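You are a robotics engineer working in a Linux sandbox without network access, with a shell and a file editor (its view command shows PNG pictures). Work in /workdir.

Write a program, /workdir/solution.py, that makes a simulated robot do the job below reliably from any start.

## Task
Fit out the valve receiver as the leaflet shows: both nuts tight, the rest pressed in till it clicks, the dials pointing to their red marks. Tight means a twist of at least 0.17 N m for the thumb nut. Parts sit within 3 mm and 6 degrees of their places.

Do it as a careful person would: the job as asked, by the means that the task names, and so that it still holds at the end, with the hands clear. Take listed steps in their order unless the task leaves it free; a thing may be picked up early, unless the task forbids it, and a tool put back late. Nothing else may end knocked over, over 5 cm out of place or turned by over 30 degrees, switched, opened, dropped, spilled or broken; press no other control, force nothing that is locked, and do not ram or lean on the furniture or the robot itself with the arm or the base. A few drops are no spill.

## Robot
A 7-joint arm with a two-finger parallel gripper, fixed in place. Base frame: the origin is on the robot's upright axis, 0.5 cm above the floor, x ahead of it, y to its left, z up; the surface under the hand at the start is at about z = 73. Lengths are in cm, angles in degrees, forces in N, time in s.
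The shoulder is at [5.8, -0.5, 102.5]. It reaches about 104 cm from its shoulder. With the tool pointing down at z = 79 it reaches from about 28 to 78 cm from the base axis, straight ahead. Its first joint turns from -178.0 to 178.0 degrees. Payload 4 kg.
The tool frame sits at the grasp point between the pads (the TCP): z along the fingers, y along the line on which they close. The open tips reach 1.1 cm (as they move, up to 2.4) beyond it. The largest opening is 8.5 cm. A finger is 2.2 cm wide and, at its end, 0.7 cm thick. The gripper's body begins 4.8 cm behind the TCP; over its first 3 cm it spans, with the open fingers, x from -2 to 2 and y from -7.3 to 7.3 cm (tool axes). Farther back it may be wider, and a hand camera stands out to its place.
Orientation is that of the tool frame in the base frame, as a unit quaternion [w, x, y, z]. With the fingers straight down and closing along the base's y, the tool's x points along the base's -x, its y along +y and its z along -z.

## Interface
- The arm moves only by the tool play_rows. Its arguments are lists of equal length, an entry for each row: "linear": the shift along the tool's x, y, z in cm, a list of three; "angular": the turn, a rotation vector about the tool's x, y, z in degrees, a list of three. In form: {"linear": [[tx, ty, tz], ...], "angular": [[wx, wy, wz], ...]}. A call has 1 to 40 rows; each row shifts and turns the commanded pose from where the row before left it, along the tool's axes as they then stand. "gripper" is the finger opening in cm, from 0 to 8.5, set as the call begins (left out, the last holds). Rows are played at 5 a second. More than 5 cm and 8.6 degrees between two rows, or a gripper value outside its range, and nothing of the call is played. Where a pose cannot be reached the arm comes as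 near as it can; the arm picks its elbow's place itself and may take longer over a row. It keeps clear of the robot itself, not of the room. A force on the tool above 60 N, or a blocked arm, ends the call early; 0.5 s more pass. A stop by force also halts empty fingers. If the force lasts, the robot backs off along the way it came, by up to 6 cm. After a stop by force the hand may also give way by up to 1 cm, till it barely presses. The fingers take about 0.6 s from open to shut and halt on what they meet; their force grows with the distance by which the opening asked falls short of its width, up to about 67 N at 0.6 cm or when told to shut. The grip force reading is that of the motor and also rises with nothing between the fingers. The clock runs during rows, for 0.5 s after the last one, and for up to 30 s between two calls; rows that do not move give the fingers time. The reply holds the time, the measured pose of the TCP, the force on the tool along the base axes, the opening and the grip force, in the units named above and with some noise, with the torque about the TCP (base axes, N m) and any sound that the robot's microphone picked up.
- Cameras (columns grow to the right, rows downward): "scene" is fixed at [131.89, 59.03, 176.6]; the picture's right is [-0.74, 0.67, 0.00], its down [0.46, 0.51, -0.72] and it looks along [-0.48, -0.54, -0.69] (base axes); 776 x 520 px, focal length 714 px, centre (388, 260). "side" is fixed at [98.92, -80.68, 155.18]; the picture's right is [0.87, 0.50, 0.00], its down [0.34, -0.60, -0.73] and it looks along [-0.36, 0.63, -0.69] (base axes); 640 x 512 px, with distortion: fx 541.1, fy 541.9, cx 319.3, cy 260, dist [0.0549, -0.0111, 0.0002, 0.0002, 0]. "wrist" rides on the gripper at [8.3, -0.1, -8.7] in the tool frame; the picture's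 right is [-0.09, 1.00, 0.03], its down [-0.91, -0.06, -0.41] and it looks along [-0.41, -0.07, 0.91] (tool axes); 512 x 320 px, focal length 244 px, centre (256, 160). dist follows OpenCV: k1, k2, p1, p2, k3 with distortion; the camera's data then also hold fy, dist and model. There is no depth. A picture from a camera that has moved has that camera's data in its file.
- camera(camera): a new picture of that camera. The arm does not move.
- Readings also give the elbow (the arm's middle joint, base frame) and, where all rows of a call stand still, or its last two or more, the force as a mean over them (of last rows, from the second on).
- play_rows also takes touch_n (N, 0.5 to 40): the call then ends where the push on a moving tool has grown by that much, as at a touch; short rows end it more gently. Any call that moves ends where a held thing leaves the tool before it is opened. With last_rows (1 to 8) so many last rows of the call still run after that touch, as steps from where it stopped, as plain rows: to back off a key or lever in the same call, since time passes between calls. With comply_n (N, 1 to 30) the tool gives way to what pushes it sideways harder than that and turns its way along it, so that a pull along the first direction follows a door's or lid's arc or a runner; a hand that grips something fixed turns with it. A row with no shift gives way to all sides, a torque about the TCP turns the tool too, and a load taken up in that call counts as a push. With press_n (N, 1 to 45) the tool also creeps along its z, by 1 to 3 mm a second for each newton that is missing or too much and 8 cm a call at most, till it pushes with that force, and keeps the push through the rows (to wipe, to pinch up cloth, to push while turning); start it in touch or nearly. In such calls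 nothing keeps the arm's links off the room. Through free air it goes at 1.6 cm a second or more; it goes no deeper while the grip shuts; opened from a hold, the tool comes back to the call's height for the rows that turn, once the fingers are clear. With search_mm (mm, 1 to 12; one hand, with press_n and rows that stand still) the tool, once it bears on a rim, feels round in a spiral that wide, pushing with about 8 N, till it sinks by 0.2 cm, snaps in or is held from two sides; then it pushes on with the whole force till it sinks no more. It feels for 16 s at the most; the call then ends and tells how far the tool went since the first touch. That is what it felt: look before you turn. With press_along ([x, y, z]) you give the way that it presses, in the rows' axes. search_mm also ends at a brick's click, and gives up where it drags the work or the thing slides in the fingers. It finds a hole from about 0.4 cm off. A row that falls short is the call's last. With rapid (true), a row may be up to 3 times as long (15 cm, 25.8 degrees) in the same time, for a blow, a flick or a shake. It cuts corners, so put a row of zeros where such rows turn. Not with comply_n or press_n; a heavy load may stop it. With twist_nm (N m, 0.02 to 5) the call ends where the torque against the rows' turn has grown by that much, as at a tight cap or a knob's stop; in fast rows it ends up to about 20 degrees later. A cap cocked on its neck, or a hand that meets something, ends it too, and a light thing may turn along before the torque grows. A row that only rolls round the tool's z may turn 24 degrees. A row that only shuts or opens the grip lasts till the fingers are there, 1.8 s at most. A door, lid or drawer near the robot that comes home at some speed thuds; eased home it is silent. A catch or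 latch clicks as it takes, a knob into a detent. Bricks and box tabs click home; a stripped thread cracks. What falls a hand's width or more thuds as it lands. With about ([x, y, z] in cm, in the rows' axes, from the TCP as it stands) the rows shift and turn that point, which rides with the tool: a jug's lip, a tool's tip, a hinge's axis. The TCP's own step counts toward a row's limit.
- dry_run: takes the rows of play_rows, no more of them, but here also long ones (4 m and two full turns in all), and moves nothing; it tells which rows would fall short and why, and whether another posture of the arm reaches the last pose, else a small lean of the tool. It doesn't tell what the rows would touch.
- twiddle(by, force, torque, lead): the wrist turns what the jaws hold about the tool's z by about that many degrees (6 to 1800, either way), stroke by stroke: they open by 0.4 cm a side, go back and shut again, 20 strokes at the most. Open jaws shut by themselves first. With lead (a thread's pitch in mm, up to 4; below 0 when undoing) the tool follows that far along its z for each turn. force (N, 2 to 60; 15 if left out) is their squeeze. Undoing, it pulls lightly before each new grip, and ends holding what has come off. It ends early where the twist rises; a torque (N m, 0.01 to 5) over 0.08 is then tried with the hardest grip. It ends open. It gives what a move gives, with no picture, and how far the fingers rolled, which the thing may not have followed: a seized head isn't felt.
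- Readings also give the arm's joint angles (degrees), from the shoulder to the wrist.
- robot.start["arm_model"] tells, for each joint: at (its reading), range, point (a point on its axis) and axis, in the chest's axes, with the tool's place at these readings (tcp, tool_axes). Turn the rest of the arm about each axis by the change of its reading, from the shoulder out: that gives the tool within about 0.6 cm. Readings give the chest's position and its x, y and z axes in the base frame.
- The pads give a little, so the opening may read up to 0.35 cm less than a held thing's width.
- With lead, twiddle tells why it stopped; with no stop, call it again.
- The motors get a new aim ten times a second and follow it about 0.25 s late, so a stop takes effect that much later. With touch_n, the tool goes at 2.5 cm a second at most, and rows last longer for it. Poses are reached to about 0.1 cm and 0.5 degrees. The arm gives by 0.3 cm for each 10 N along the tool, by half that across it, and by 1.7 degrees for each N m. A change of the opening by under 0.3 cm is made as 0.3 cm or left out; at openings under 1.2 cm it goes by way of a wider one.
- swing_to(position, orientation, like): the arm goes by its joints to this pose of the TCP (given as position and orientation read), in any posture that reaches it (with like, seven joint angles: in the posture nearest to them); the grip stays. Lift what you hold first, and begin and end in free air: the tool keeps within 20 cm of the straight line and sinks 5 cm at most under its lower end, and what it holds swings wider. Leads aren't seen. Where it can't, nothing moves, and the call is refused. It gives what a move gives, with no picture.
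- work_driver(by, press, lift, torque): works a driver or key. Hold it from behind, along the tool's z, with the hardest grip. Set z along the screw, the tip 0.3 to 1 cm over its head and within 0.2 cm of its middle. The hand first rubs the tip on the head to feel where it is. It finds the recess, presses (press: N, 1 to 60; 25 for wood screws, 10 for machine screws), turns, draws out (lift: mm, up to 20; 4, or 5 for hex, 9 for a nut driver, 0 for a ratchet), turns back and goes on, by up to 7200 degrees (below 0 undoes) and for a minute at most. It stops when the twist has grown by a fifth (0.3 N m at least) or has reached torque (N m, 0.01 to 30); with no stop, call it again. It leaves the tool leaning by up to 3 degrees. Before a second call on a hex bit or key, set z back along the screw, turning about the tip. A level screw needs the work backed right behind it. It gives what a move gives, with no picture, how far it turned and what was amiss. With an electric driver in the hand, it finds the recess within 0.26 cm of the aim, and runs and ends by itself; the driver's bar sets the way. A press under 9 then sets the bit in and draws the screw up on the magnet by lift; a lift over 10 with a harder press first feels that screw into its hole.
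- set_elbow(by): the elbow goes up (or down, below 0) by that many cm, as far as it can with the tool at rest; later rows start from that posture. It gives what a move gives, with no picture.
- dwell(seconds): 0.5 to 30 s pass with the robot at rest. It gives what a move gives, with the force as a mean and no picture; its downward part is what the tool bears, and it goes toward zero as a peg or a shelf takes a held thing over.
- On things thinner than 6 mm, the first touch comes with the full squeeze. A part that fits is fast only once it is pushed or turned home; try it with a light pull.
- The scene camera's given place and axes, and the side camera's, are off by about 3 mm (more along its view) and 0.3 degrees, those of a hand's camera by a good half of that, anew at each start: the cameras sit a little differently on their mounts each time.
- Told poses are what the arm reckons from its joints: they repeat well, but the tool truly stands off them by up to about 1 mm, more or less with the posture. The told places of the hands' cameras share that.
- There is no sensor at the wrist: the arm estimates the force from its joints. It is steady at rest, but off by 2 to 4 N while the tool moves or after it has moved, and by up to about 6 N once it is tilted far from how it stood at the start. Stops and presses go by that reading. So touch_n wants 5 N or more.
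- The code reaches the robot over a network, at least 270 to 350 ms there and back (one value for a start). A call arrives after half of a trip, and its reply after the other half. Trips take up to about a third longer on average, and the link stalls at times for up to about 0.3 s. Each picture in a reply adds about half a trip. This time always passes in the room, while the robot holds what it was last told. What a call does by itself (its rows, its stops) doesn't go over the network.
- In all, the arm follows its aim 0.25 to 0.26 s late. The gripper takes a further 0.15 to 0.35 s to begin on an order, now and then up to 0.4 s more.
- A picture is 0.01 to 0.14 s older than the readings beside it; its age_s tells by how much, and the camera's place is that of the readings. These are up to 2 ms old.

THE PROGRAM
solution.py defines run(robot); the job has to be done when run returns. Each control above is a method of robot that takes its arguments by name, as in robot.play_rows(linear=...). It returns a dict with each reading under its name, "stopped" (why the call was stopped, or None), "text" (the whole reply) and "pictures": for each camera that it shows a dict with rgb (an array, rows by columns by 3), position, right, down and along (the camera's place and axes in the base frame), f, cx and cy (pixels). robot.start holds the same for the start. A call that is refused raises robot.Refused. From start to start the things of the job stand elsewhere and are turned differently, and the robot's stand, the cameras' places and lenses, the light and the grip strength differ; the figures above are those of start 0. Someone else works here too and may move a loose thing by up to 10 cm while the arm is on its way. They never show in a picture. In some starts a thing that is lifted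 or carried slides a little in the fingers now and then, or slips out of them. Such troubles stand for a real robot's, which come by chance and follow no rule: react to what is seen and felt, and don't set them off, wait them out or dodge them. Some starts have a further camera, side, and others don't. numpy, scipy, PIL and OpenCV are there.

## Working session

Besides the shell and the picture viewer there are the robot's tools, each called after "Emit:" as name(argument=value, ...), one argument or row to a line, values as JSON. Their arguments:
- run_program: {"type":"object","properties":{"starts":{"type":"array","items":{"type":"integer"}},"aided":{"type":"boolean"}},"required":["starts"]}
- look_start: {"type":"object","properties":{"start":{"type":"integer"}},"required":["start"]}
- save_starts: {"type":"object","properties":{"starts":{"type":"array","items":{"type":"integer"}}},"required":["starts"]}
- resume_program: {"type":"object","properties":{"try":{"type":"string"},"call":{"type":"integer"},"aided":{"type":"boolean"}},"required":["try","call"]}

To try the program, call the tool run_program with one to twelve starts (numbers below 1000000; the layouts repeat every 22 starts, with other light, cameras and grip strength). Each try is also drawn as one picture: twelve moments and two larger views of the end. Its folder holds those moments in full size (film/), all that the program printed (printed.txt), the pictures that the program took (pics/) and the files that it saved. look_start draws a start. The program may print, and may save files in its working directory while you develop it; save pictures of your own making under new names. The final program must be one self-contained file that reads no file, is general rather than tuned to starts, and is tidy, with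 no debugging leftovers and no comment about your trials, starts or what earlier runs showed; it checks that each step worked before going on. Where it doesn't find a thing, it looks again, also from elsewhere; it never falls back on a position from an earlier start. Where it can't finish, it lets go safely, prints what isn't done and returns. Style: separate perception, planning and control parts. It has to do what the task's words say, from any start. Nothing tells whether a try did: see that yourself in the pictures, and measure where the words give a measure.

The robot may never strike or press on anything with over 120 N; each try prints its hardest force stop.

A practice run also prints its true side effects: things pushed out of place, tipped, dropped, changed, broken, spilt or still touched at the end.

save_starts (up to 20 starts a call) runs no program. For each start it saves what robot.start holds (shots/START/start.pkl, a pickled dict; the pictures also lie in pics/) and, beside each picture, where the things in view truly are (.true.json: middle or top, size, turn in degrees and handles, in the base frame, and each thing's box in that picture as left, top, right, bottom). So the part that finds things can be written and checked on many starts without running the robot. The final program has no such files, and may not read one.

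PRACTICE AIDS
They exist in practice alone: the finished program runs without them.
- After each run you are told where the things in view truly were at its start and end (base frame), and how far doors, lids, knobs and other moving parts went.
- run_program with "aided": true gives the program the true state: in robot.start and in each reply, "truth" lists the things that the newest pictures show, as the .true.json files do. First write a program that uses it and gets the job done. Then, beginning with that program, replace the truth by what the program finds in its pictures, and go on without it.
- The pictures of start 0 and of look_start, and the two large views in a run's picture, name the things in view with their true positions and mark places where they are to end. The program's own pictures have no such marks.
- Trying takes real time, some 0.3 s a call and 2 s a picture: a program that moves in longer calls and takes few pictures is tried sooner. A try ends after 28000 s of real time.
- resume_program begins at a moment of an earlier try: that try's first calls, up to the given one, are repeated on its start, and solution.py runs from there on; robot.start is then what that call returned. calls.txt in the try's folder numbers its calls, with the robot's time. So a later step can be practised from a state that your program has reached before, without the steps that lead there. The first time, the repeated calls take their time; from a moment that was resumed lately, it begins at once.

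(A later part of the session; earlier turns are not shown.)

```bash
cd /workdir && cat src/70_job.py
```

```text
# ======================================================================================
# Control: the job
# ======================================================================================

SNAP_FORCES = (12, 20, 30, 40, 45, 45, 55)
SILENT_FORCES = {NUT: (), TRANSFORMER: (10,)}    # for the parts that do not click
MOST_EFFORT = 21     # attempts at one part; an impasse counts as three


class Fitter:
    """Fits the parts in the leaflet's order."""

    def __init__(self, robot):
        self.hand, self.bench = Hand(robot), Bench()
        self.scout = Scout(self.hand, self.bench)

    def planner(self, part, without=()):
        return Planner(self.hand.arm, self.bench.without(without), part, self.hand.hold)

    def hover(self, stance):
        """Brings the hand, opened if it is empty, over a stance."""
        hand = self.hand
        if hand.hold:
            above = stance.tool.shifted(Z * HOVER)
        else:
            above = backed(stance.tool, stance.back).shifted(way_out(stance.tool) * HOVER)
            hand.grip(stance.opening)
        hand.travel(self.scout.room(), above, stance.wrist_way)

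    def grasp(self, part, stance):
        """Shuts the fingers on a part."""
        hand, planned = self.hand, stance.hold
        part.tried.append(stance.tool)
        self.hover(stance)
        part.pose, view = stance.part, hand.look()
        there = self.bench.confirm(part, view)
        log('hover shift', part.pose.t - stance.part.t)  #dbg
        report(self, 'hover', [view], part)  #dbg
        if not there:
            raise Trouble("it has moved")
        arrived = hand.reach_in(part.pose @ planned.pose.inverse, stance.back)
        in_hand = hand.tool.inverse @ part.pose
        if arrived:
            hand.grip(0)
        log('width', hand.opening, 'for', planned.width, 'arrived', arrived)  #dbg
        if not (arrived and 0.5 < hand.opening < planned.width + 0.6):
            hand.release(stance)
            raise Trouble("the fingers did not get hold of it")
        hold = Hold(in_hand, planned.contact, hand.opening + 0.1, np.inf, in_hand)
        if (firm := squeezed(part, hold)) and abs(hold.width - planned.width) < 0.5:
            hold.cost, hold.expected = planned.cost, firm
        hand.part, hand.hold = part, hold

    def take(self, part, stance):
        hand = self.hand
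        log('plan', 'direct' if stance.direct else 'relay', '%.1f' % stance.cost, 'lean', angle_between(stance.tool.axis, -Z).round(), stance.hold.contact, stance.opening, part.kind.name, 'back', stance.back)  #dbg
        self.grasp(part, stance)
        if not hand.feel_to(hand.tool.shifted(Z * HOVER), 0.5, 25):
            hand.release(stance)
            raise Trouble("it does not come away")
        view = hand.look()
        refit_hold(part, hand.hold, view)
        report(self, 'lifted', [view], part)  #dbg

    def lay_down(self, part, stance):
        """Leaves the held part on the ground or in a holder; it stays in the hand if it misses the holder."""
        hand = self.hand
        if not self.bench.holder_at(part.kind, stance.part):
            self.hover(stance)
            hand.feel_to(stance.tool.shifted(Z * 0.05), 0.4, 7)
            hand.release(stance)
        elif (holder := self.line_up(part, stance)) and self.insert(part, holder):
            hand.release(stance)

    def put_away(self, taken):
        """Empties the hand: at a place that suits the next grip, else at any free one, else where the part came from."""
        hand, part = self.hand, self.hand.part
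        for anyhow in (False, False, False, True, True):
            if hand.hold and (stance := self.planner(part).laying_down(anyhow) or anyhow and taken):
                log('laying %.1f' % stance.cost, 'anyhow' * anyhow, 'back' * (stance is taken), stance.part.t, stance.part.R[2])  #dbg
                with suppress(Trouble):
                    self.lay_down(part, stance)
                if hand.hold:
                    part.tried.append(stance.tool)
        if hand.hold:
            hand.feel_to(hand.tool.shifted(Z * (self.bench.table - hand.tool.t[2])), 0.4, 7)
            hand.release()

    def line_up(self, part, stance):
        """Brings the held part just over a seat or holder; returns the pose of that, or None if the plan no longer holds."""
        hand, bench, hold, place = self.hand, self.bench, self.hand.hold, stance.part.t
        on_base = bench.base(place).inverse @ stance.part
        self.hover(stance)
        for height in (0.8, 0.25):
            view = hand.look()
            _, slid = refit_hold(part, hold, view)
            steady = self.scout.follow([view], place) and not slid
            report(self, 'seat', [view], part)  #dbg
            if not steady:
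                return None
            seat = bench.base(place) @ on_base
            hand.move(seat.shifted(seat.axis * (part.depth + height)) @ hold.pose.inverse, 0.5, 4)
        return seat

    def see_miss(self, part, on_base, mouth):
        """Where the camera sees the held part's foot, pressed on a seat, from the seat's mouth; None if the part has tipped."""
        hand, bench = self.hand, self.bench
        view, hold = hand.look(), replace(hand.hold, expected=hand.hold.pose)
        mark, _ = refit_hold(part, hold, view)
        (bench.refit_cabinet if bench.over_cabinet(mouth.t) else bench.refit_board)([view], mouth.t)
        report(self, 'stuck', [view], part)  #dbg
        if mark > FOUND and angle_between(hold.pose.axis, hand.hold.pose.axis) > 6:
            hand.hold = replace(hold, expected=hold.pose)
            return None
        seat, foot = bench.base(mouth.t) @ on_base, Z * part.shape.bounds[0]
        return (part.pose(foot) - seat(foot + Z * part.depth)) @ mouth.R

    def insert(self, part, seat, forces=()):
        """Lowers the held part into a seat, trying spot after spot, and presses it; returns whether it found the holes."""
        def tool_at(spot, height):
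            return (seat @ Pose(turn(Z * spot[2]))).shifted(mouth([*spot[:2], height]) - seat.t) @ hand.hold.pose.inverse

        hand, spot, landings = self.hand, np.zeros(3), [-0.2]
        on_base = self.bench.base(seat.t).inverse @ seat
        sight = (seat.t - hand.tool(hand.mount.true.t)) @ seat.R
        groping = Groping(part.kind, unit(sight), min(1 + 0.5 * part.misses, 2.5))
        mouth, hand.clicked = seat @ Pose(turn(Z * heading(sight)), Z * part.depth), False
        top = tool_at(spot, 0.2)
        for poke in range(12):
            way_down = rows_between(top, tool_at(spot, -part.depth - 0.3), 0.12, 1)
            hand.play(rows_between(hand.tool, top, 0.3, 3) + [STILL] + way_down, touch_n=11)
            press, landing = Press(hand, Pose(seat.R, part.pose.t)), mouth.inverse(part.pose.t)[2]
            surface = max(landings[-1], landing)
            at = mouth.inverse(part.pose.t)  #dbg
            if not hand.clicked and landing > surface - ENTERED:
                press.wiggle(part.kind.play)
            reached = mouth.inverse(part.pose.t)
            log('poke', spot, at, reached, 'elev %.0f' % (angle_between(sight, Z) - 90))  #dbg
            if hand.clicked or reached[2] <= surface - ENTERED:
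                if self.bench.parts.index(part) in FORCE_PUSH: forces = ()  #dbg
                press.drive(forces)
                return True
            seen = self.see_miss(part, on_base, mouth)
            log('seen', seen)  #dbg
            if seen is None:
                break
            if not poke:
                groping.hint(spot, Z * landing, 1)
            groping.hint(reached, seen, 0.5)
            groping.missed(spot, np.r_[reached[:2], spot[2]], reached[2])
            landings.append(landing)
            spot = groping.next_spot(landing)
            top = tool_at(spot, surface + 0.35)
            hand.move(hand.tool.shifted(seat.axis * 1.6), 0.55)
        else:
            part.misses += 1
            if part.misses % 2 == 0:    # the part is to be laid down and measured anew
                hand.hold.cost = np.inf
        hand.move(hand.tool.shifted(seat.axis * HOVER))
        return False

    def may_let_go(self, part):
        """Whether the held part is in its seat after a press.

        A part that has not clicked is left to be pressed from above; the first time only if it is well in.
        """
        hand, bench, hold = self.hand, self.bench, self.hand.hold
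        if bench.parts.index(part) in FORCE_PUSH: return True  #dbg
        part.presses += 1
        log('eased', bench.misfit(part).t, turn_vector(bench.misfit(part).R))  #dbg
        if hand.clicked:
            return True
        slide = max(-bench.misfit(part).t[2], 0)
        hold.expected = hold.pose @ Pose(t=Z * slide)
        view = hand.look()
        refit_hold(part, hold, view)
        bench.refit_cabinet([view], part.pose.t)
        log('noclick misfit', bench.misfit(part).t, turn_vector(bench.misfit(part).R))  #dbg
        report(self, 'noclick', [view], part)  #dbg
        if slide > 1 or part.kind is HORN or not bench.is_in_seat(part):
            return False
        return bench.misfit(part).t[2] < 0.55 * part.depth or part.kind in SILENT_FORCES or part.presses > 1

    def seat(self, part, stance):
        """One try at getting the held part into its seat."""
        hand = self.hand
        if not (seat := self.line_up(part, stance)):
            return
        part.tried.append(stance.tool)
        if not self.insert(part, seat, SILENT_FORCES.get(part.kind, SNAP_FORCES)):
            return self.scout.check_cabinet(seat.t)
        if not self.may_let_go(part):
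            hand.move(hand.tool.shifted(seat.axis * HOVER), 0.5)
            raise Trouble("it did not go home")
        hand.release(stance)
        part.settle(hand.clicked)
        part.tried.clear()
        view = hand.look()
        self.bench.refit_cabinet([view], seat.t)
        report(self, 'done', [view], part)  #dbg

    def fetch(self, part):
        """Takes a loose part and seats it or, if it cannot be held well for that, lays it down elsewhere."""
        blind = self.bench.hides_turn(part)
        taken = self.planner(part).taking(aside=blind)
        if not taken:
            if part.effort > 2:
                self.make_room(part)
            raise Impasse("there is no way to take it")
        if blind:
            taken.hold.cost = np.inf
        try:
            self.take(part, taken)
            for _ in range(3):
                if not (stance := self.hand.hold and self.planner(part).seating(taken)):
                    break
                log('seating %.1f' % stance.cost, 'lean', angle_between(stance.tool.axis, -Z).round())  #dbg
                self.seat(part, stance)
        finally:
            self.put_away(taken)

    def make_room(self, part):
        """Frees a part that cannot be taken: lays aside a neighbour that is in the way, or pushes the part along."""
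        neighbours = self.bench.neighbours(part, 8)
        for other in neighbours if self.planner(part, neighbours).taking() else ():
            self.scout.inspect(other)
            if taken := self.planner(other).taking(aside=True):
                try:
                    return self.take(other, taken)
                finally:
                    self.put_away(taken)
        if raking := part.pose and self.planner(part).raking():
            self.rake(*raking)
            part.pose = part.pose.shifted(raking[2])

    def rake(self, tool, wrist_way, shift):
        hand = self.hand
        log('!rake', shift)  #dbg
        hand.grip(0)
        hand.travel(self.scout.room(), tool.shifted(Z * HOVER), wrist_way)
        if hand.feel_to(tool, 0.4, 7):
            hand.feel_to(tool.shifted(shift), 0.3, 10)
        hand.move(hand.arm.raised(hand.tool, HOVER), 1.0)

    def tighten(self, nut):
        """Runs a nut down its stud, stroke by stroke, until it is tight."""
        hand, bench = self.hand, self.bench
        stance, span = self.planner(nut).stroke()
        log('stroke %.1f' % stance.cost, span, 'lean', angle_between(stance.tool.axis, -Z).round(), stance.hold.contact)  #dbg
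        if not stance:
            raise Impasse("there is no way to turn it")
        stance.opening = min(stance.opening, stance.hold.width + 0.9)
        on_cabinet = (bench.cabinet.inverse @ stance.tool).shifted(Z * 0.25)
        nut.tried.append(stance.tool)
        self.hover(stance)
        if not self.scout.follow([hand.look()], stance.part.t):
            raise Trouble("the cabinet has moved")
        try:
            if not hand.reach_in(bench.cabinet @ on_cabinet, stance.back):
                raise Trouble("the fingers did not get round it")
            nut.done = hand.screw_down(bench.cabinet @ on_cabinet, stance, span)
        finally:
            hand.release(stance)
        report(self, 'done',  #dbg
        self.scout.check_cabinet(stance.part.t)
        , nut)  #dbg

    def set_dial(self, dial):
        """Checks that a dial points to its mark, and turns it there if it does not."""
        hand, bench = self.hand, self.bench
        dial.pose = bench.seat(dial)
        views = self.scout.close_views(dial)
        _, dial.pose = bench.sharpen(dial, dial.pose, views, bench.screens(dial, dial.middle))
        error = heading(bench.misfit(dial).R[:, 0])
        log('!dial error %.1f' % error)  #dbg
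        report(self, 'dial', views, dial)  #dbg
        dial.done = abs(error) < 4
        if not dial.done and (stance := self.planner(dial).goal.best()):
            self.grasp(dial, stance)
            hand.orbit(hand.tool.inverse @ bench.seat(dial), -error, 2, twist_nm=0.5)
            hand.release(stance)

    def push_home(self, part):
        """Presses with the shut fingers on a part that is in its seat but not home."""
        hand = self.hand
        if not (stance := self.planner(part).pushing()):
            raise Impasse("there is no way to press it")
        part.tried.append(stance.tool)
        self.hover(stance)
        hand.clicked = False
        hand.feel_to(stance.tool.shifted(-0.3 * Z), 0.2, 8)
        Press(hand, Pose(self.bench.cabinet.R, hand.tool(stance.hold.contact))).drive(SILENT_FORCES.get(part.kind, SNAP_FORCES))
        log('!pushed', hand.tool.t - stance.tool.t, 'lean', angle_between(stance.tool.axis, -Z).round())  #dbg
        part.settle(hand.clicked or hand.tool.t[2] < stance.tool.t[2] + 0.15)
        hand.move(hand.tool.shifted(Z * HOVER), 1.0)

    def advance(self, part):
        """Looks how a part stands, and does the next thing that it needs."""
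        if part.kind is DIAL and part.home:
            return self.set_dial(part)
        self.scout.inspect(part)
        part.seated = self.bench.is_in_seat(part) and part.kind is not HORN
        if not part.seated:
            return self.fetch(part)
        log('!in seat', self.bench.misfit(part).t)  #dbg
        if part.kind is NUT:
            return self.tighten(part)
        if part.kind is TRANSFORMER and self.bench.misfit(part).t[2] < 0.5:
            part.done = True
        else:
            self.push_home(part)

    def attempt(self, part):
        part.effort += 1
        mark(self, part, part.effort)  #dbg
        try:
            self.advance(part)
        except Trouble as trouble:
            log('TROUBLE', trouble)  #dbg
            part.trouble = str(trouble)
            part.effort += 2 * isinstance(trouble, Impasse)
        except Exception:  #dbg
            import traceback; log('!CRASH', traceback.format_exc()); part.effort += 4  #dbg

    def work(self):
        """Does the steps in order. Within a step, a part that gives trouble waits for the others."""
        self.scout.survey()
        for n, part in enumerate(self.bench.parts): part.done = bool(ONLY) and n not in ONLY  #dbg
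        parts = iter(self.bench.parts)
        for step in [[next(parts) for _ in step] for step in STEPS]:
            while pending := [part for part in step if not part.done and part.effort < MOST_EFFORT]:
                self.attempt(min(pending, key=lambda part: part.effort // 3))

    def withdraw(self):
        """Leaves the hand empty and well above the bench."""
        hand = self.hand
        with suppress(Trouble):
            if hand.hold:
                hand.release()
            hand.move(hand.arm.raised(hand.tool, max(self.bench.table + 32 - hand.tool.t[2], 0)))


def run(robot):
    robot = Spy(robot)  #dbg
    fitter = Fitter(robot)
    try:
        fitter.work()
    except Trouble as trouble:
        print(f"Nothing is fitted: {trouble}.")
    except Capped:  #dbg
        return print('CAPPED', sum(part.done for part in fitter.bench.parts))  #dbg
    fitter.withdraw()
    for part in fitter.bench.parts:
        if not part.done:
            print(f"The {part.kind.name} is not done: {part.trouble}.")
```

```bash
cd /workdir && cat src/60_control.py src/65_scout.py
```

```text
# ======================================================================================
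# Control: moving the hand
# ======================================================================================


class Trouble(Exception):
    """A step that did not work."""


class Impasse(Trouble):
    """A step that is unlikely to work when it is simply tried again."""


def rows_between(start, goal, step, angle):
    """The shifts and turns, in the tool's axes, of rows that lead evenly from one pose to another."""
    spin = turn_vector(start.R.T @ goal.R)
    count = int(max(norm(goal.t - start.t) / step, norm(spin) / angle)) + 1
    return [((goal.t - start.t) / count @ start.R @ R, spin / count)
            for R in turn(np.outer(np.arange(count) / count, spin))]


STILL = (0 * Z, 0 * Z)
TIGHT = 0.2      # N m; what is asked of a nut, and a margin for the reading
THREAD = 2600    # more than the turn that runs a nut down its stud


class Hand:
    """The robot's controls, and what it last reported."""

    def __init__(self, robot):
        self.robot, self.arm = robot, Arm(robot.start)
        self.part = self.hold = None
        self.clicked = False
        self.note(robot.start)
        told = self.tool.inverse @ View(self.picture("wrist")).camera
        self.mount = Mount(told, told)

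    def note(self, reply):
        """Takes in a reply; returns why the call was stopped, or an empty text."""
        self.tool = Pose(Rotation.from_quat(np.roll(reply["orientation"], -1)).as_matrix(), reply["position"])
        self.joints = np.array(reply["joint angles"])
        self.opening = reply["grip_width"]
        self.force = np.array(reply.get("mean force", reply["contact_force"]))
        self.torque = np.array(reply["torque"])
        self.listen(reply)
        if self.hold:
            part = self.part
            part.pose = self.tool @ self.hold.pose
            if self.opening < 0.5:
                part.last_seen, part.pose = (part.last_seen + part.middle) / 2, None
                self.part = self.hold = None
                raise Trouble("it slipped out of the fingers")
            part.last_seen = part.middle
        return reply.get("stopped") or ""

    def listen(self, reply):
        self.clicked |= any(sound in str(reply.get("heard")) for sound in ("snap", "click"))

    def picture(self, camera):
        reply = self.robot.camera(camera=camera)
        self.listen(reply)
        return reply["pictures"][camera]

    def look(self):
        return View(self.picture("wrist"), self.mount, self.opening)

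    def play(self, rows, **options):
        """Plays rows; returns why they were stopped, or an empty text."""
        options = {name: np.asarray(value).tolist() for name, value in options.items()}
        for begin in range(0, len(rows), 40):
            linear, angular = np.swapaxes(rows[begin:begin + 40], 0, 1).tolist()
            try:
                reply = self.robot.play_rows(linear=linear, angular=angular, **options)
            except self.robot.Refused as refusal:
                raise Trouble(f"a move was refused: {refusal}") from None
            if stopped := self.note(reply):
                return stopped
        return ""

    def move(self, goal, step=3.0, angle=8.0, **options):
        """Moves straight to a pose. A stop for a thing that has left the fingers is no reason to stay."""
        for _ in range(3):
            stopped = self.play(rows_between(self.tool, goal, step, angle), **options)
            if "left the tool" not in stopped:
                break
        return stopped

    def feel_to(self, goal, step, force):
        """Moves to a pose unless something is in the way; returns whether it got there."""
        return not self.move(goal, step, touch_n=force) or norm(goal.t - self.tool.t) < step

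    def grip(self, opening):
        self.play([STILL] * 2, gripper=np.clip(opening, 0, 8.5))

    def release(self, stance=None):
        """Opens the fingers as far as the stance allows and draws them off the part."""
        self.part = self.hold = None
        self.grip(stance.opening if stance else self.opening + 1)
        if stance and stance.back:
            self.move(backed(self.tool, stance.back), 1.0)
        self.move(self.tool.shifted(way_out(self.tool) * HOVER), 1.0)

    def reach_in(self, tool, back):
        """Brings the open fingers from above round a part; returns whether they got there."""
        return all(self.feel_to(backed(tool, distance), 0.4, 7) for distance in sorted({back, 0}, reverse=True))

    def orbit(self, centre, angle, step, **options):
        """Turns about the z axis of a pose in the tool frame."""
        count = int(abs(angle) / step - 0.01) + 1
        return self.play([(0 * Z, centre.axis * angle / count)] * count, about=centre.t, **options)

    def moment(self, point):
        """The torque on the tool, in the base's axes, about a point in the tool frame."""
        return self.torque - np.cross(self.tool.R @ point, self.force) / 100

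    def wind(self, start, stance, span, step, limit):
        """Gives a nut one clockwise stroke and goes back to the start; returns the angle and the twist that the nut bore."""
        centre = stance.hold.pose
        self.grip(0)
        if abs(self.opening - stance.hold.width) > 0.5:
            raise Trouble("it is not between the fingers")
        if self.orbit(centre, -span, step, twist_nm=limit):
            self.orbit(centre, -4, 2)
        loaded = self.moment(centre.t)
        self.grip(stance.opening)
        borne = (loaded - self.moment(centre.t)) @ (self.tool @ centre).axis
        turned = wrap(heading(((self.tool @ centre).inverse @ start @ centre).R[:, 0]) - 90) + 90
        log('NUT turned %.0f borne %.2f' % (turned, borne), (start @ centre).inverse((self.tool @ centre).t))  #dbg
        self.orbit(centre, turned, 20, rapid=True)
        if norm(self.tool.t - start.t) > 0.04:
            self.move(start)
        return turned, borne

    def screw_down(self, start, stance, span):
        """Turns a nut stroke by stroke; returns whether it came to a halt and bore the full twist again and again."""
        limit, total, proofs = 0.25, 0, []
        for _ in range(80):
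            turned, borne = self.wind(start, stance, span, 4 if proofs else 8, limit)
            total += turned
            if borne > TIGHT and (turned < min(span, 30) or total > THREAD):
                proofs.append(min(borne, 0.5))
            elif turned >= min(span - 2, 30):
                proofs.clear()
            if borne <= TIGHT and turned < span - 2:
                limit = min(limit + 0.05, 0.5)
            if sum(proofs) > 0.8 or total > THREAD + 700:
                break
        return sum(proofs) > 0.8

    def swing(self, joints, halvings=3):
        """Goes to a posture by the joints; in shorter legs where the robot finds no way, and at last by rows."""
        goal = self.arm.chain(joints[None])[2][0]
        try:
            stopped = self.note(self.robot.swing_to(
                position=goal.t.tolist(), like=joints.tolist(),
                orientation=np.roll(Rotation.from_matrix(goal.R).as_quat(), 1).tolist()))
        except self.robot.Refused:
            if halvings:
                self.swing((self.joints + joints) / 2, halvings - 1)
                return self.swing(joints, halvings - 1)
            log('!swing by rows')  #dbg
            stopped = self.move(goal)
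        if "left the tool" in stopped and halvings:
            self.swing(joints, halvings - 1)
        elif stopped:
            raise Trouble(f"the arm was stopped on its way: {stopped}")

    def travel(self, room, goal, wrist_way):
        """Goes up as far as needed, swings over the goal and comes down to it, feeling its way."""
        load = self.hold.pose(self.part.shape.skin(0.8)[0]) if self.hold else np.empty((0, 3))
        for _ in range(4):
            route = room.route(self.tool, self.joints, goal, wrist_way, self.opening, load)
            if route and norm(route[0].t - self.tool.t) < 0.5:
                break
            self.move(route[0] if route else self.arm.raised(self.tool, 5))
        else:
            raise Trouble("no clear way for the arm")
        for joints in room.swing_legs(self.joints, route[1]):
            self.swing(joints)
        if norm(goal.t - self.tool.t) > 0.5 and not self.feel_to(goal, 1.0, 12):
            self.move(self.arm.raised(self.tool, HOVER))
            raise Trouble("the hand was stopped on its way down")


class Press:
    """A push along the z axis of a pose.

    The arm gives under the load, so it is led the other way by as much. It turns with a part that binds in its seat.
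    Offsets are pairs of a shift and a turn.
    """

    def __init__(self, hand, place):
        self.hand, self.place, self.start = hand, place, hand.tool
        self.foot, self.axis = hand.tool.inverse(place.t), place.axis @ hand.tool.R
        self.idle_force, self.idle_moment = hand.force, hand.moment(self.foot)
        self.sideways = np.eye(3) - np.outer(place.axis, place.axis)
        self.give = np.array([0.008 * unit((place.t - hand.arm.shoulder) @ self.sideways), 0 * Z])    # per N
        self.force, (self.lead, self.eased) = 0, np.zeros((2, 2, 3))

    def offset(self):
        tool = self.hand.tool
        return np.array([(tool(self.foot) - self.place.t) @ self.sideways, turn_vector(tool.R @ self.start.R.T)])

    def bear(self, force, rows=(STILL,) * 3):
        """Pushes with a force; past what the robot can keep up by itself, by aiming deeper. A stop takes the push off."""
        lead = self.eased - self.give * force
        step, options = (lead - self.lead) / 3 @ self.hand.tool.R, dict(press_n=force, press_along=-self.axis)
        if force > 45:
            step[0], options = step[0] - self.axis * 0.085 * (force - self.force) / 3, {}
        stopped = self.hand.play([step] * 3 + list(rows), about=self.foot, **options)
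        self.force, self.lead = (0, self.offset()) if stopped else (force, lead)

    def measure_give(self):
        shift = 0.035 * (self.hand.force - self.idle_force)
        given = (self.offset() - [shift, 0 * Z] - self.lead) @ self.sideways
        self.give = np.clip(given / self.force, [[-0.025], [-0.12]], [[0.025], [0.12]])

    def ease(self):
        """Lets the next push turn the way that the part is being twisted or tilted; returns whether it is twisted."""
        moment = self.hand.moment(self.foot) - self.idle_moment
        twist, tilt = moment @ self.place.axis, moment @ self.sideways
        binds = abs(twist) > 0.28
        self.eased[1] += binds * np.clip(5 * twist, -2.5, 2.5) * self.place.axis
        self.eased[1] += np.clip(5 * (norm(tilt) - 0.3), 0, 1.5) * unit(tilt)
        log('moment', moment, 'eased', self.eased[1])  #dbg
        return binds

    def wiggle(self, angle):
        """Presses lightly and turns to and fro, so that pins on the rims of their holes slide in."""
        rows = [(0 * Z, self.axis * angle / 3 * way) for way in np.repeat([1, -1, -1, 1, 0] if angle else [0], 3)]
        for _ in range(3):
            self.bear(14, rows)
            if self.hand.clicked or not self.ease():
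                break
        self.place = Pose(self.place.R, self.hand.tool(self.foot))

    def drive(self, forces):
        """Presses with one force after the other until there is a click, and eases off again."""
        hand = self.hand
        for force in (force for force in forces if force >= self.force):
            if hand.clicked or self.place.inverse(hand.tool(self.foot))[2] < -2:
                break
            for stage in [*range(self.force + 15, force - 14, 15), force]:
                self.bear(stage)
            if self.force and not hand.clicked:
                self.measure_give()
                self.ease()
            log('pressed', force, self.place.inverse(hand.tool(self.foot)), self.offset()[1], hand.force - self.idle_force, 'lead', self.lead.ravel())  #dbg
        if self.force:
            self.bear(3)
        log('CLICK' if hand.clicked else 'NO CLICK', self.place.inverse(hand.tool(self.foot)), self.offset()[1])  #dbg


# ======================================================================================
# Control: looking round
# ======================================================================================

SLANT = 0.7


class Scout:
    """Takes the wrist camera to where it has to look, and keeps the bench up to date."""

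    def __init__(self, hand, bench):
        self.hand, self.bench = hand, bench

    def room(self):
        return Room(self.hand.arm, self.bench, self.hand.part)

    def aim(self, room, point, distance, others=(), sides=(Z,)):
        """Points the camera at a place, as far as the arm gets."""
        hand = self.hand
        if viewpoint := room.viewpoint(hand.mount.true, point, distance, hand.joints, others, sides):
            with suppress(Trouble):
                hand.travel(room, *viewpoint)
                if not hand.hold and hand.opening < 1.5:
                    hand.grip(8.5)
                return  #dbg
        log('!aim failed', bool(viewpoint))  #dbg

    def look_at(self, room, point, distance, others=(), sides=(Z,)):
        self.aim(room, point, distance, others, sides)
        return self.hand.look()

    def look_round(self, point, distance):
        """Two views of a point from different sides."""
        room = self.room()
        view = self.look_at(room, point, distance)
        return [view, self.look_at(room, point, distance, [view])]

    def sweep(self, slant):
        """Views all over the table: from straight above, or slanting in toward the cabinet."""
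        bench, room, views = self.bench, self.room(), []
        cells = [(column - 2.5, row * (-1) ** column) for column in range(6) for row in (-1, 0, 1)]
        points = [bench.board((15 + 5 * slant) * (X * x + Y * y)) for x, y in cells if slant or abs(x) > 1 or y < 1]
        for point in min(points, points[::-1], key=lambda order: norm(order[0] - self.hand.tool.t)):
            outward = unit((point - bench.cabinet.t) * [1, 1, 0])
            views.append(self.look_at(room, point, 27, sides=[unit(Z + slant * outward)]))
        return views

    def survey(self):
        """Finds the board, the leaflet, the cabinet and as many of the parts as it can."""
        hand, bench, room = self.hand, self.bench, self.room()
        rough = spot_board([View(hand.picture("scene"))]) or spot_board(
            [self.look_at(room, level(angle) * 55 + Z * NOMINAL_TABLE, 48) for angle in range(-75, 76, 30)])
        for across in (0, -10, 10) if rough else ():
            pictures = []
            for along in range(-40, 41, 16):
                self.aim(room, rough(X * along + Y * across), 40)
                pictures.append(hand.picture("wrist"))
            hand.mount = calibrate_mount(hand.mount.told, pictures, hand.opening)
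            if bench.find_fixtures([View(picture, hand.mount, hand.opening) for picture in pictures]):
                break
        else:
            raise Impasse("the board and the cabinet were not found")
        for slant in (0, SLANT):
            if bench.lost:
                views = self.sweep(slant)
                bench.find_parts(bench.lost, views, bench.board.t, (58, 34))
                report(self, 'survey', views)  #dbg
        bench.headroom = 0

    def follow(self, views, near):
        """Measures the board and the cabinet near a point; False if that was not there and had to be looked for."""
        bench = self.bench
        if not bench.over_cabinet(near):
            bench.refit_board(views, near)
        if bench.refit_cabinet(views, near):
            return True
        log('!cabinet lost')  #dbg
        report(self, 'lost', views)  #dbg
        if not any(bench.find_cabinet(self.look_round(bench.cabinet.t, distance)) for distance in (34, 45)):
            raise Trouble("the cabinet is not where it was")
        return False

    def check_cabinet(self, near):
        """Measures the cabinet from two sides."""
        views = self.look_round(self.bench.cabinet.t, 28)
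        self.follow(views, near)
        return views  #dbg

    def search(self, part):
        """Looks for a lost part round the place where it was last seen, then all over the table."""
        def found(views, centre, half):
            for on_cabinet in (False, True):
                bench.find_parts(bench.lost, views, centre, half, on_cabinet, part.kind)
            report(self, 'search', views, part)  #dbg
            return part.pose

        bench = self.bench
        if part.last_seen is not None:
            below = np.append(part.last_seen[:2], bench.floor(part.last_seen))
            if found(self.look_round(below, 28), below, 28):
                return
        part.effort += 2
        if not any(found(self.sweep(slant), bench.board.t, (64, 40)) for slant in (0, SLANT)):
            raise Impasse("it is nowhere to be seen")

    def close_views(self, part):
        """Views of a part from close by; of a lying valve also one of its pins."""
        pose, middle, room = part.pose, part.middle, self.room()
        views = self.look_round(middle, 13 + part.shape.radius)
        if part.kind in VALVES and pose.axis[2] < 0.7:
            views.append(self.look_at(room, pose.t, 16, sides=[unit(Z - pose.axis)]))
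        self.follow(views, middle)
        return views

    def inspect(self, part):
        """Measures a loose part from close by."""
        for _ in range(3):
            if not part.pose:
                self.search(part)
            views = self.close_views(part)
            self.bench.refit(part, views)
            report(self, 'inspect', views, part)  #dbg
            if part.pose and norm(part.middle - part.last_seen) < 3:
                return
        raise Trouble("it is not where it seemed to be")
```

```bash
cd /workdir && cat src/55_transfers.py
```

```text
# ======================================================================================
# Planning: how to hold a part so that it can be both taken and put in its place
# ======================================================================================

# By how much the fingers may open beyond a part's width, with the room wanted round them and the cost.
CLEARANCES = [(0.45, 0.0, 1.5), (0.9, 0.15, 0.5), (1.8, 0.35, 0.0)]
# How far the finger tips reach past the middle of a pinch, and how far to its side the pads stand.
PAD_PLACES = np.array([(1.3, 0), (0.9, 0), *product((0.6, 0.35, 0.1), (0, -0.4, 0.4, -0.75, 0.75)), (-0.15, 0)])
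RELAY_COST = 1.0
HOVER = 3.0
EYE = np.array([[8.3, 0, -8.7]])    # about where the wrist camera sits on the hand


def fits_in_hand(points, shifts, width):
    """For each shift of some points in the tool frame, whether they can come in from ahead without meeting the hand."""
    low, high = hand_blocks(width).swapaxes(0, 1)
    sideways = np.abs(points[:, 1:2])
    point, block = np.nonzero((sideways > low[:, 1] + 0.1) & (sideways < high[:, 1] + 0.5) & (points[:, 2:] < high[:, 2] + 0.5))
    x, _, z = np.moveaxis(points[point] + shifts[:, None], -1, 0)
    return ~((x > low[block, 0]) & (x < high[block, 0]) & (z < high[block, 2])).any(1)


class Grips:
    """Ways to hold a part: tool poses in its frame, and the pinches' middles in the tool frame."""

    def __init__(self, tools, contacts, widths, waisted, costs, period):
        self.tools, self.contacts, self.widths, self.costs = tools, contacts, widths, costs
        self.waisted = waisted    # whether the part is wider elsewhere than between the pads
        self.twins = [Pose(turn(Z * angle)) for angle in range(0, 360, period or 15)]

    @classmethod
    def along(cls, part, lines, down, leans, period, breadth=1.05):
        """Grips that close along lines (pinch, axis, cost) on all that is within a breadth of them, the tool leaning about each."""
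        columns, skin = [], part.shape.skin(0.4)[0]
        depths, sides = PAD_PLACES.T
        for pinch, axis, cost in lines:
            point = pinch.point * part.shape.scale
            offsets = part.shape.cloud - point
            along = offsets @ axis
            near = along[dot(offsets, offsets) - along ** 2 < breadth ** 2]
            width, middle = round(np.ptp(near) + 0.05, 1), (near.min() + near.max()) / 2
            if width > 8.0:
                continue
            wider = offsets[np.abs(along - middle) > width / 2 + 0.04][::3]
            contacts = np.c_[sides, 0 * sides, tip_reach(width) - depths]
            costs = cost + 0.7 * (1.3 - depths) ** 2 + 0.5 * np.abs(sides)
            for ahead in turn(np.outer(leans, axis)) @ unit(down - axis * (axis @ down)):
                R = np.c_[np.cross(axis, ahead), axis, ahead]
                x, _, z = (wider @ R).T[..., None]
                good = ~((np.abs(x + sides) < 1.1) & (z < depths) & (z > depths - 3.75)).any(0)
                good &= bool(pinch.axes) | (depths + 0.55 * abs(ahead[2]) > 0.3)
                good[good] = fits_in_hand((skin - point - axis * middle) @ R, contacts[good], width)
                columns.append([np.asarray(column)[good] for column in (
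                    [R] * len(good), point + axis * middle - contacts @ R.T, contacts, [width] * len(good),
                    [len(wider) > 0] * len(good), costs)])
        R, t, *others = map(np.concatenate, zip(*columns))
        return cls(Poses(R, t), *others, period)

    @classmethod
    def firm(cls, part, roll):
        """The grips in which a part stays as it is. Those in which it hides its foot from the camera cost more."""
        fan = [level(roll + angle) for angle in range(0, part.kind.period or 15, 15)]
        lines = [(pinch, axis, pinch.cost)
                 for pinch in part.kind.pinches if np.isfinite(pinch.cost) for axis in pinch.axes or fan]
        leans = [0] + [side * a for a in (12, 24, 33, 40, 46, 55, 65, 78, 90, 105, 120, 140, 180) for side in (1, -1)]
        grips = cls.along(part, lines, -Z, leans, part.kind.period)
        eyes = grips.tools(EYE)[:, 0]
        if part.kind in VALVES:
            grips.costs += 0.6 * np.clip((55 - angle_between(eyes, Z)) / 20, 0, 1)
        if part.kind is HORN:
            grips.costs += 1.5 * part.shape.hides(np.tile(-1.2 * X, (len(eyes), 1)), eyes) * (eyes[:, 2] > 4)
        return grips

    @classmethod
    def makeshift(cls, part, loose):
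        """Grips from any side, for getting a part out of an awkward place; it may turn in them, most in loose ones."""
        lines, tilts = [], range(-35, 36, 7) if loose else range(-28, 29, 14)
        for pinch, angle, tilt in product(part.kind.pinches, range(0, 360, 15), tilts):
            axis = unit(level(angle) + Z * np.tan(np.radians(tilt))) @ part.pose.R
            skew = np.arccos(min(np.abs(np.array(pinch.axes) @ axis).max() if pinch.axes else norm(axis[:2]), 1))
            if skew < 0.3 or part.kind is not HORN:
                lines.append((pinch, axis, 1 + 1.5 * skew + min(pinch.cost, 1.5)))
        lines += [(replace(pinch, point=pinch.point + 0.4 * part.pose.R[2]), axis, cost + 2) for pinch, axis, cost in lines if loose]
        return cls.along(part, lines, -part.pose.R[2], (0, -14, 14, -28, 28, -42, 42, -52, 52, -62, 62), 360, 1.7 if loose else 1.05)

    @classmethod
    def atop(cls, part):
        """The ways of setting the tips of the shut fingers on a part's top."""
        spins, leans = np.array(list(product(range(0, 360, 15), range(-48, 49, 12)))).T
        R, nothing = turn(np.outer(spins, Z)) @ turn(np.outer(180 + leans, Y)), np.zeros(len(leans))
        contacts = np.outer(-np.sign(leans), X) + Z * tip_reach(0)
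        return cls(Poses(R, Z * part.shape.bounds[1] - dot(R, contacts[:, None])), contacts, nothing, nothing > 0, nothing, 360)

    @classmethod
    def present(cls, part, hold):
        """The one grip in which a part is being held."""
        return cls(Poses.of([hold.pose.inverse]), hold.contact[None], np.array([round(hold.width, 1)]),
                   np.ptp(hold.pose(part.shape.vertices), axis=0)[1:2] > hold.width + 0.4, np.zeros(1), part.kind.period)


def backed(tool, distance):
    return tool.shifted(-distance * tool.axis)


def way_out(tool):
    """The way up that slides the pads along themselves."""
    return unit(Z - tool.R[:, 1] * tool.R[2, 1])


def roll_of(part, hold):
    """The heading, in a part's own frame, of the line across it that is to be level while it lies."""
    if hold:
        return heading(hold.pose.R[1])
    return heading(np.cross(part.pose.R[2], Z)) if abs(part.pose.axis[2]) < 0.9 else 0


@dataclass
class Stance:
    """Where the hand takes or leaves a part, and how far it may open there."""
    cost: float
    part: Pose = None
    hold: Hold = None
    wrist_way: int = 0
    opening: float = 0.0
    back: float = 0.0     # how far the hand has to draw back along its fingers before it can rise
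    direct: bool = True

    def __bool__(self):
        return bool(np.isfinite(self.cost))

    @property
    def tool(self):
        return self.part @ self.hold.pose.inverse


class Site:
    """A place of a part, and what each of the wanted grips costs there. Care weighs a leaning tool and a blocked view."""

    def __init__(self, room, part, pose, grips, care, wanted=True):
        self.room, self.pose, self.grips = room, pose, grips
        self.tools = Poses.of([pose @ twin @ grips.tools for twin in grips.twins])
        self.widths = np.tile(grips.widths, len(grips.twins))
        self.around = room.close_up(pose(part.shape.middle))
        self.itself = Relief(lambda grid: 0 * grid[..., 2], pose(part.shape.cloud), pose(part.shape.middle), 9, 0.1)
        leans, tilts = angle_between(self.tools.axis, -Z), self.tools.R[:, 2, 1]
        possible = np.resize(wanted, len(leans)) & (leans < 92) & (np.abs(tilts) < 0.6)
        self.all_costs = np.where(possible, care * (leans / 45) ** 2 + 6 * tilts ** 2, np.inf)
        sight_lines = pose.t + unit(self.tools(EYE) - pose.t) * np.arange(2.5, 11, 0.7)[:, None]
        self.all_costs += min(care, 1) ** 2 * (self.around.gaps(sight_lines, 0.0) < 0)
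        for tool in part.tried:
            self.all_costs += 2 * np.exp(-3 * ((self.tools.R - tool.R) ** 2).sum((1, 2)) - norm(self.tools.t - tool.t) / 2)
        self.ways, (self.openings, self.backs) = np.zeros(len(leans), int), np.zeros((2, len(leans)))
        for more_costs in (self.posture_costs, self.pad_costs, self.body_costs, self.approach_costs):
            chosen = np.flatnonzero(np.isfinite(self.all_costs))
            for width in set(self.widths[chosen]):
                group = chosen[self.widths[chosen] == width]
                for batch in np.array_split(group, len(group) // 500 + 1):
                    self.all_costs[batch] += more_costs(batch, width)
        self.costs = self.all_costs.reshape(len(grips.twins), -1).min(0)

    def posture_costs(self, batch, _):
        arm, tools = self.room.arm, self.tools[batch]
        low, high, aloft = map(arm.postures, (tools, tools.shifted(Z * HOVER), arm.raised(tools, 12)))
        costs = np.where(np.abs(high - low).max(-1) < 40, np.maximum(strain(low), strain(high)), np.inf)
        costs += 2.5 * (np.isinf(strain(aloft)) | (np.abs(aloft - high).max(-1) > 70))
        self.ways[batch] = costs.argmin(0)
        return np.where(self.room.arm_gaps(low[0]) > 0.5, costs.min(0), np.inf)

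    def pad_costs(self, batch, width):
        tools, costs = self.tools[batch], np.full(len(batch), np.inf)
        gaps = self.around.gaps(tools(hand_points(width)[0]), 0.0)
        fitting = np.flatnonzero(gaps > 0.08)
        for extra, margin, cost in CLEARANCES:
            opening = min(round(width + extra, 2), 8.5)
            fitting = fitting[self.around.gaps(tools[fitting](hand_points(opening)[0]), margin) > 0.08]
            costs[fitting], self.openings[batch[fitting]] = cost, opening
        return costs + 2 * np.maximum(0.3 - gaps, 0)

    def body_costs(self, batch, width):
        points = self.tools[batch](hand_points(min(round(width + 0.9, 1), 8.5))[1])
        cramped = self.room.relief.gaps(points, 1.0) < 0.7
        self.openings[batch[cramped]] = np.minimum(self.openings[batch[cramped]], width + 0.9)
        return np.where(self.room.relief.gaps(points, 0.4) > 0.2, 0.8 * cramped, np.inf)

    def approach_costs(self, batch, width):
        """Where the part overhangs the hand, that has to come in along its fingers."""
        costs, (pads, body) = np.full(len(batch), np.inf), hand_points(min(round(width + 0.9, 1), 8.5))
        for back in (0, 1.5, 3, 5):
            left = np.flatnonzero(np.isinf(costs))
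            tools, waisted = backed(self.tools[batch[left]], back), self.grips.waisted[batch[left] % len(self.grips.costs)]
            clear = (self.itself.gaps(tools(body), 0.1) > 0.2) & ~(waisted & (self.itself.gaps(tools(pads), 0.2) < 0))
            if back:
                clear &= (self.around.gaps(tools(pads), 0.0) > 0.08) & (self.room.relief.gaps(tools(body), 0.4) > 0.2)
                self.openings[batch[left]] = np.minimum(self.openings[batch[left]], width + 0.9)
            costs[left[clear]], self.backs[batch[left]] = 0.5 * np.sqrt(back), back
        return costs

    def stance(self, index, cost):
        grips = self.grips
        twin, grip = divmod(index, len(grips.costs))
        hold = Hold(grips.tools[grip].inverse, grips.contacts[grip], grips.widths[grip], grips.costs[grip])
        return Stance(cost, self.pose @ grips.twins[twin], hold, self.ways[index], self.openings[index], self.backs[index])

    def best(self, other_costs=0.0):
        """The stance for the grip that costs least, together with what it costs elsewhere."""
        costs = self.grips.costs + self.costs + other_costs
        grip = costs.argmin()
        return self.stance(self.all_costs[grip::len(costs)].argmin() * len(costs) + grip, costs[grip])


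class Planner:
    """Plans the way of one part to its seat: straight there, or by a place where it is laid down and taken anew."""

    def __init__(self, arm, bench, part, hold=None):
        self.bench, self.part, self.seat = bench, part, bench.seat(part)
        self.room = Room(arm, bench, part)
        self.hold, self.roll = hold, roll_of(part, hold)
        self.firm = Grips.firm(part, self.roll)
        self.lying = turn(part.kind.rests[0]) @ turn(Z * -self.roll * part.kind.is_round)
        self.care = 4 if part.kind is NUT else 1
        self.goal = self.site(self.seat, self.firm, self.care)

    def site(self, pose, grips, care=0.5, wanted=True):
        return Site(self.room, self.part, pose, grips, care, wanted)

    def free_spots(self, count):
        """Level places in easy reach with much room round them; for a part that can roll, on the board if possible."""
        bench, shoulder = self.bench, self.room.arm.shoulder
        grid = bench.board(level_grid((0, -6, 0), (42, 18), 1.0)).reshape(-1, 3)
        grid[:, 2] = bench.ground(grid)
        size = self.part.shape.radius + 1
        rings = grid[:, None] + circle(size, 12)
        even = (np.ptp(bench.ground(rings), axis=1) < 0.1) & bench.on_table(grid[:, None] + circle(size + 6, 12)).all(1)
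        scores = sum(self.room.relief.gaps(grid[:, None], size + margin) > -height
                     for margin, height in ((0, 0.1), (1.5, 0.1), (3, 1), (5, 2), (8, 4), (12, 8)))
        scores = np.where(even & (self.room.relief.gaps(grid[:, None], size - 0.5) > -0.1), scores, -np.inf)
        scores += 3 * self.part.kind.is_round * (grid[:, 2] > bench.table) - np.abs(norm((grid - shoulder)[:, :2]) - 52) / 5
        return strongest([find for find in zip(scores, grid) if np.isfinite(find[0])], 8, count)

    def rated(self, poses, onward):
        """Poses, each with the cost of taking the part there and going on, which each firm grip does at its own cost."""
        wanted = self.firm.costs + onward < min(self.firm.costs + onward) + 6
        costs = [self.site(pose, self.firm, wanted=wanted).best(onward).cost for pose in poses]
        return sorted(zip(costs, poses), key=first)

    @cached_property
    def relays(self):
        """Rated poses in which the part may be laid down on its way."""
        poses = self.laid_out(np.eye(3) if self.part.kind in (TRANSFORMER, NUT, DIAL) else self.lying)
        by_holders = [self.site(pose, self.firm).costs + cost + RELAY_COST for cost, pose in self.holders]
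        return self.rated(poses, np.min([self.goal.costs, *by_holders], 0))

    @cached_property
    def holders(self):
        """Rated poses in those of the board's holders in which there is room for the part."""
        body = self.part.shape.cloud[self.part.shape.cloud[:, 2] > 0.3]
        return self.rated([pose for pose in self.bench.holders(self.part.kind)
                           if self.room.close_up(pose.t).gaps(pose(body), 0.1) > -0.35], self.goal.costs + 1.5)

    def detours(self):
        """Worse poses to leave the part in: tipped, so that it drops into a relay's pose, or halfway turned over."""
        tips = turn([0 * Z] + [level(side) * tip for tip in (25, 45) for side in range(0, 360, 45)])
        detours = [(cost + 6 * (1 - R[2, 2]), self.grounded(R @ pose.R, pose(self.part.shape.middle)).shifted(Z * 0.7))
                   for cost, pose in self.relays[:8] for R in tips]
        return detours + [(8, pose.shifted(Z * 0.3)) for pose in self.laid_out(self.lying) if self.part.pose.axis[2] < -0.8]

    def grounded(self, R, spot):
        """The pose with these axes in which the part touches the ground at a spot."""
        pose = Pose(R, spot) @ Pose(t=-self.part.shape.middle)
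        return pose.shifted(Z * (self.bench.ground(spot) - pose(self.part.shape.vertices)[:, 2].min()))

    def laid_out(self, rest):
        """Poses at free places in which the part is turned as in this rest, with any heading."""
        return [self.grounded(R @ rest, spot) for spot in self.free_spots(4) for R in turn(np.outer(range(0, 360, 30), Z))]

    def by_relay(self, relays, grips, costs_so_far, to_beat):
        """The best site for laying the part down and the cost of going on from there, if it beats a cost."""
        best = None
        for onward, pose in sorted(relays, key=first):
            if onward + (grips.costs + costs_so_far).min() / 2 + 0.3 >= to_beat:
                break
            site = self.site(pose, grips, wanted=np.isfinite(costs_so_far))
            cost = onward + site.best(costs_so_far).cost / 2
            if cost < to_beat:
                best, to_beat = site, cost
        return best, to_beat

    def taking(self, aside=False):
        """The stance for taking the part, to its seat or only aside."""
        def better(source, relays):
            relay, cost = self.by_relay(relays, source.grips, source.costs, best.cost - RELAY_COST)
            log('   relay %.1f' % cost, relay and relay.pose.t, relay and relay.pose.R[2], source is firm)  #dbg
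            return replace(source.best(relay.costs), cost=cost + RELAY_COST, direct=False) if relay else best

        firm = self.site(self.part.pose, self.firm)
        best = Stance(np.inf) if aside else firm.best(self.goal.costs)
        if best.cost > 4:
            best = better(firm, self.relays + ([] if aside else self.holders))
        if best.cost < 5.5:
            return best
        makeshift = self.site(self.part.pose, Grips.makeshift(self.part, loose=False))
        if not (firm.best() or makeshift.best()):
            makeshift = self.site(self.part.pose, Grips.makeshift(self.part, loose=True))
        best = better(makeshift, self.relays)
        if not best and (anyhow := firm.best() or makeshift.best()):
            detours = self.detours()
            best = better(firm, detours) or better(makeshift, detours) or replace(anyhow, direct=False)
        return best

    def seating(self, taken):
        """The stance for putting the part into its seat as it is held, unless it had better be taken anew."""
        def best(hold):
            return self.site(self.seat, Grips.present(self.part, hold), self.care).best(self.hold.cost)

        stance, change = best(self.hold), self.hold.pose @ taken.hold.pose.inverse
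        if not taken.direct:
            return stance if stance.cost < 4 else Stance(np.inf)
        as_planned = norm(change(self.hold.contact) - self.hold.contact) < 0.4 and norm(turn_vector(change.R)) < 6
        return best(taken.hold) if as_planned and not stance else stance

    def laying_down(self, anyhow):
        """The stance for laying the held part down: well for taking it again, or just as it hangs."""
        def best(relays, drops, holders=()):
            for drop in drops:
                raised = [*holders, *((cost, pose.shifted(Z * drop)) for cost, pose in relays)]
                if site := self.by_relay(raised, Grips.present(self.part, self.hold), np.zeros(1), np.inf)[0]:
                    return site.best()
            return Stance(np.inf)

        if anyhow:
            return best([(0, pose) for pose in self.laid_out(self.part.pose.R)], (0, 0.3, 0.8, 2))
        return best(self.relays, (0, 0.3), self.holders if np.isfinite(self.hold.cost) else ()) or best(self.detours(), (0, 0.3))

    def raking(self):
        """How the shut fingers can push the part to a better place: their pose, the wrist way and the shift; or None."""
        def awkwardness(shift):
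            end = part.middle + shift
            return (min(self.site(part.pose.shifted(shift), self.firm).best().cost, 8) - norm(shift) / 10
                    + max(norm((end - room.arm.shoulder)[:2]) - 65, 0) / 2
                    + sum(room.relief.gaps(end[None], margin) < -10 for margin in np.arange(4, 11, 0.5)))

        part, room, options = self.part, self.room, []
        body, as_it_lies = part.pose(part.shape.skin(0.3)[0]), awkwardness(0 * Z)
        scene = Relief(room.ground, np.vstack([room.points, part.pose(part.shape.cloud)]), part.middle, 16, 0.1)
        for way, length in product(map(level, range(0, 360, 20)), (1.5, 3, 6, 9)):
            path = body + way * np.arange(0.5, length + 0.1, 0.5)[:, None, None]
            if room.close_up(part.middle).gaps(path, 0.0).min() > -0.4 and self.bench.on_table(part.middle + way * (length + 6)):
                options.append((awkwardness(way * length), way * length))
        shifts = [shift for cost, shift in sorted(options, key=first) if cost < as_it_lies]
        return next(filter(None, (self.push(body, scene, shift) for shift in shifts)), None)

    def push(self, body, scene, shift):
        """The pose and wrist way from which the shut fingers can give the part a shift, and their own shift; or None."""
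        room, middle, way, (pads, rest) = self.room, self.part.middle, unit(shift), hand_points(0)
        R = np.array([turn(level(side) * lean) @ turn(Z * roll) @ turn(Y * 180) for lean in (0, 20, 35, 50, 62, 72)
                      for side in range(0, 360 if lean else 1, 20) for roll in range(0, 360, 30)])
        tips, height = Poses(R, np.zeros((len(R), 3)))(pads), np.ptp(body[:, 2])
        low = tips[..., 2] - tips[..., 2].min(1, keepdims=True) < height
        noses = (tips * low[..., None]).sum(1) / low.sum(1, keepdims=True)
        behind = np.where(low, (tips - noses[:, None]) @ way, 0).max(1) + ((middle - body) @ way).max() + 0.5
        places = middle - noses - np.outer(behind, way)
        places[:, 2] = body[:, 2].min() - tips[..., 2].min(1)
        lifts = np.maximum(0.25 - scene.gaps(tips + places[:, None], 0.1), 0.25)
        start, halfway, end = (Poses(R, places + np.outer(lifts, Z) + (shift + way / 2) * share) for share in (0, 0.5, 1))
        before, after = room.arm.postures(start), room.arm.postures(end)
        clear = (lifts < 0.6 * height) & (room.arm_gaps(before[0]) > 0.5) & (np.abs(after - before).max(-1) < 60)
        for tools in (start, halfway, end):
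            clear &= (room.close_up(middle).gaps(tools(pads), 0.0) > 0.1) & (room.relief.gaps(tools(rest), 0.4) > 0.3)
        costs = np.where(clear, np.maximum(strain(before), strain(after)) + 2 * lifts + R[:, 2, 2], np.inf)
        wrist_way, index = np.unravel_index(costs.argmin(), costs.shape)
        return (start[index], wrist_way, shift + way / 2) if np.isfinite(costs.min()) else None

    def pushing(self):
        """The stance for pressing on the part in its seat with shut fingers."""
        return replace(self.site(self.seat, Grips.atop(self.part), 2).best(), opening=0)

    def stroke(self):
        """The stance at which the longest easy stroke for turning a seated nut begins, and its angle."""
        site, twins = self.goal, len(self.firm.twins)
        costs = site.all_costs.reshape(twins, -1)
        joints = self.room.arm.postures(site.tools)[site.ways, np.arange(len(site.ways))].reshape(twins, -1, 7)
        smooth = np.abs(joints - np.roll(joints, 1, 0)).max(-1) < 35
        best, worst = (np.inf, 0, 0), costs
        for steps in range(1, 12):
            worst = np.where(np.roll(smooth, steps - 1, 0), np.maximum(worst, np.roll(costs, steps, 0)), np.inf)
            total = worst / 3 + self.firm.costs + 5 * np.abs(self.firm.contacts[:, 0]) + 14 / steps
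            best = min(best, (total.min(), total.argmin(), steps))
        cost, index, steps = best
        return site.stance(index, cost), 15 * steps
```

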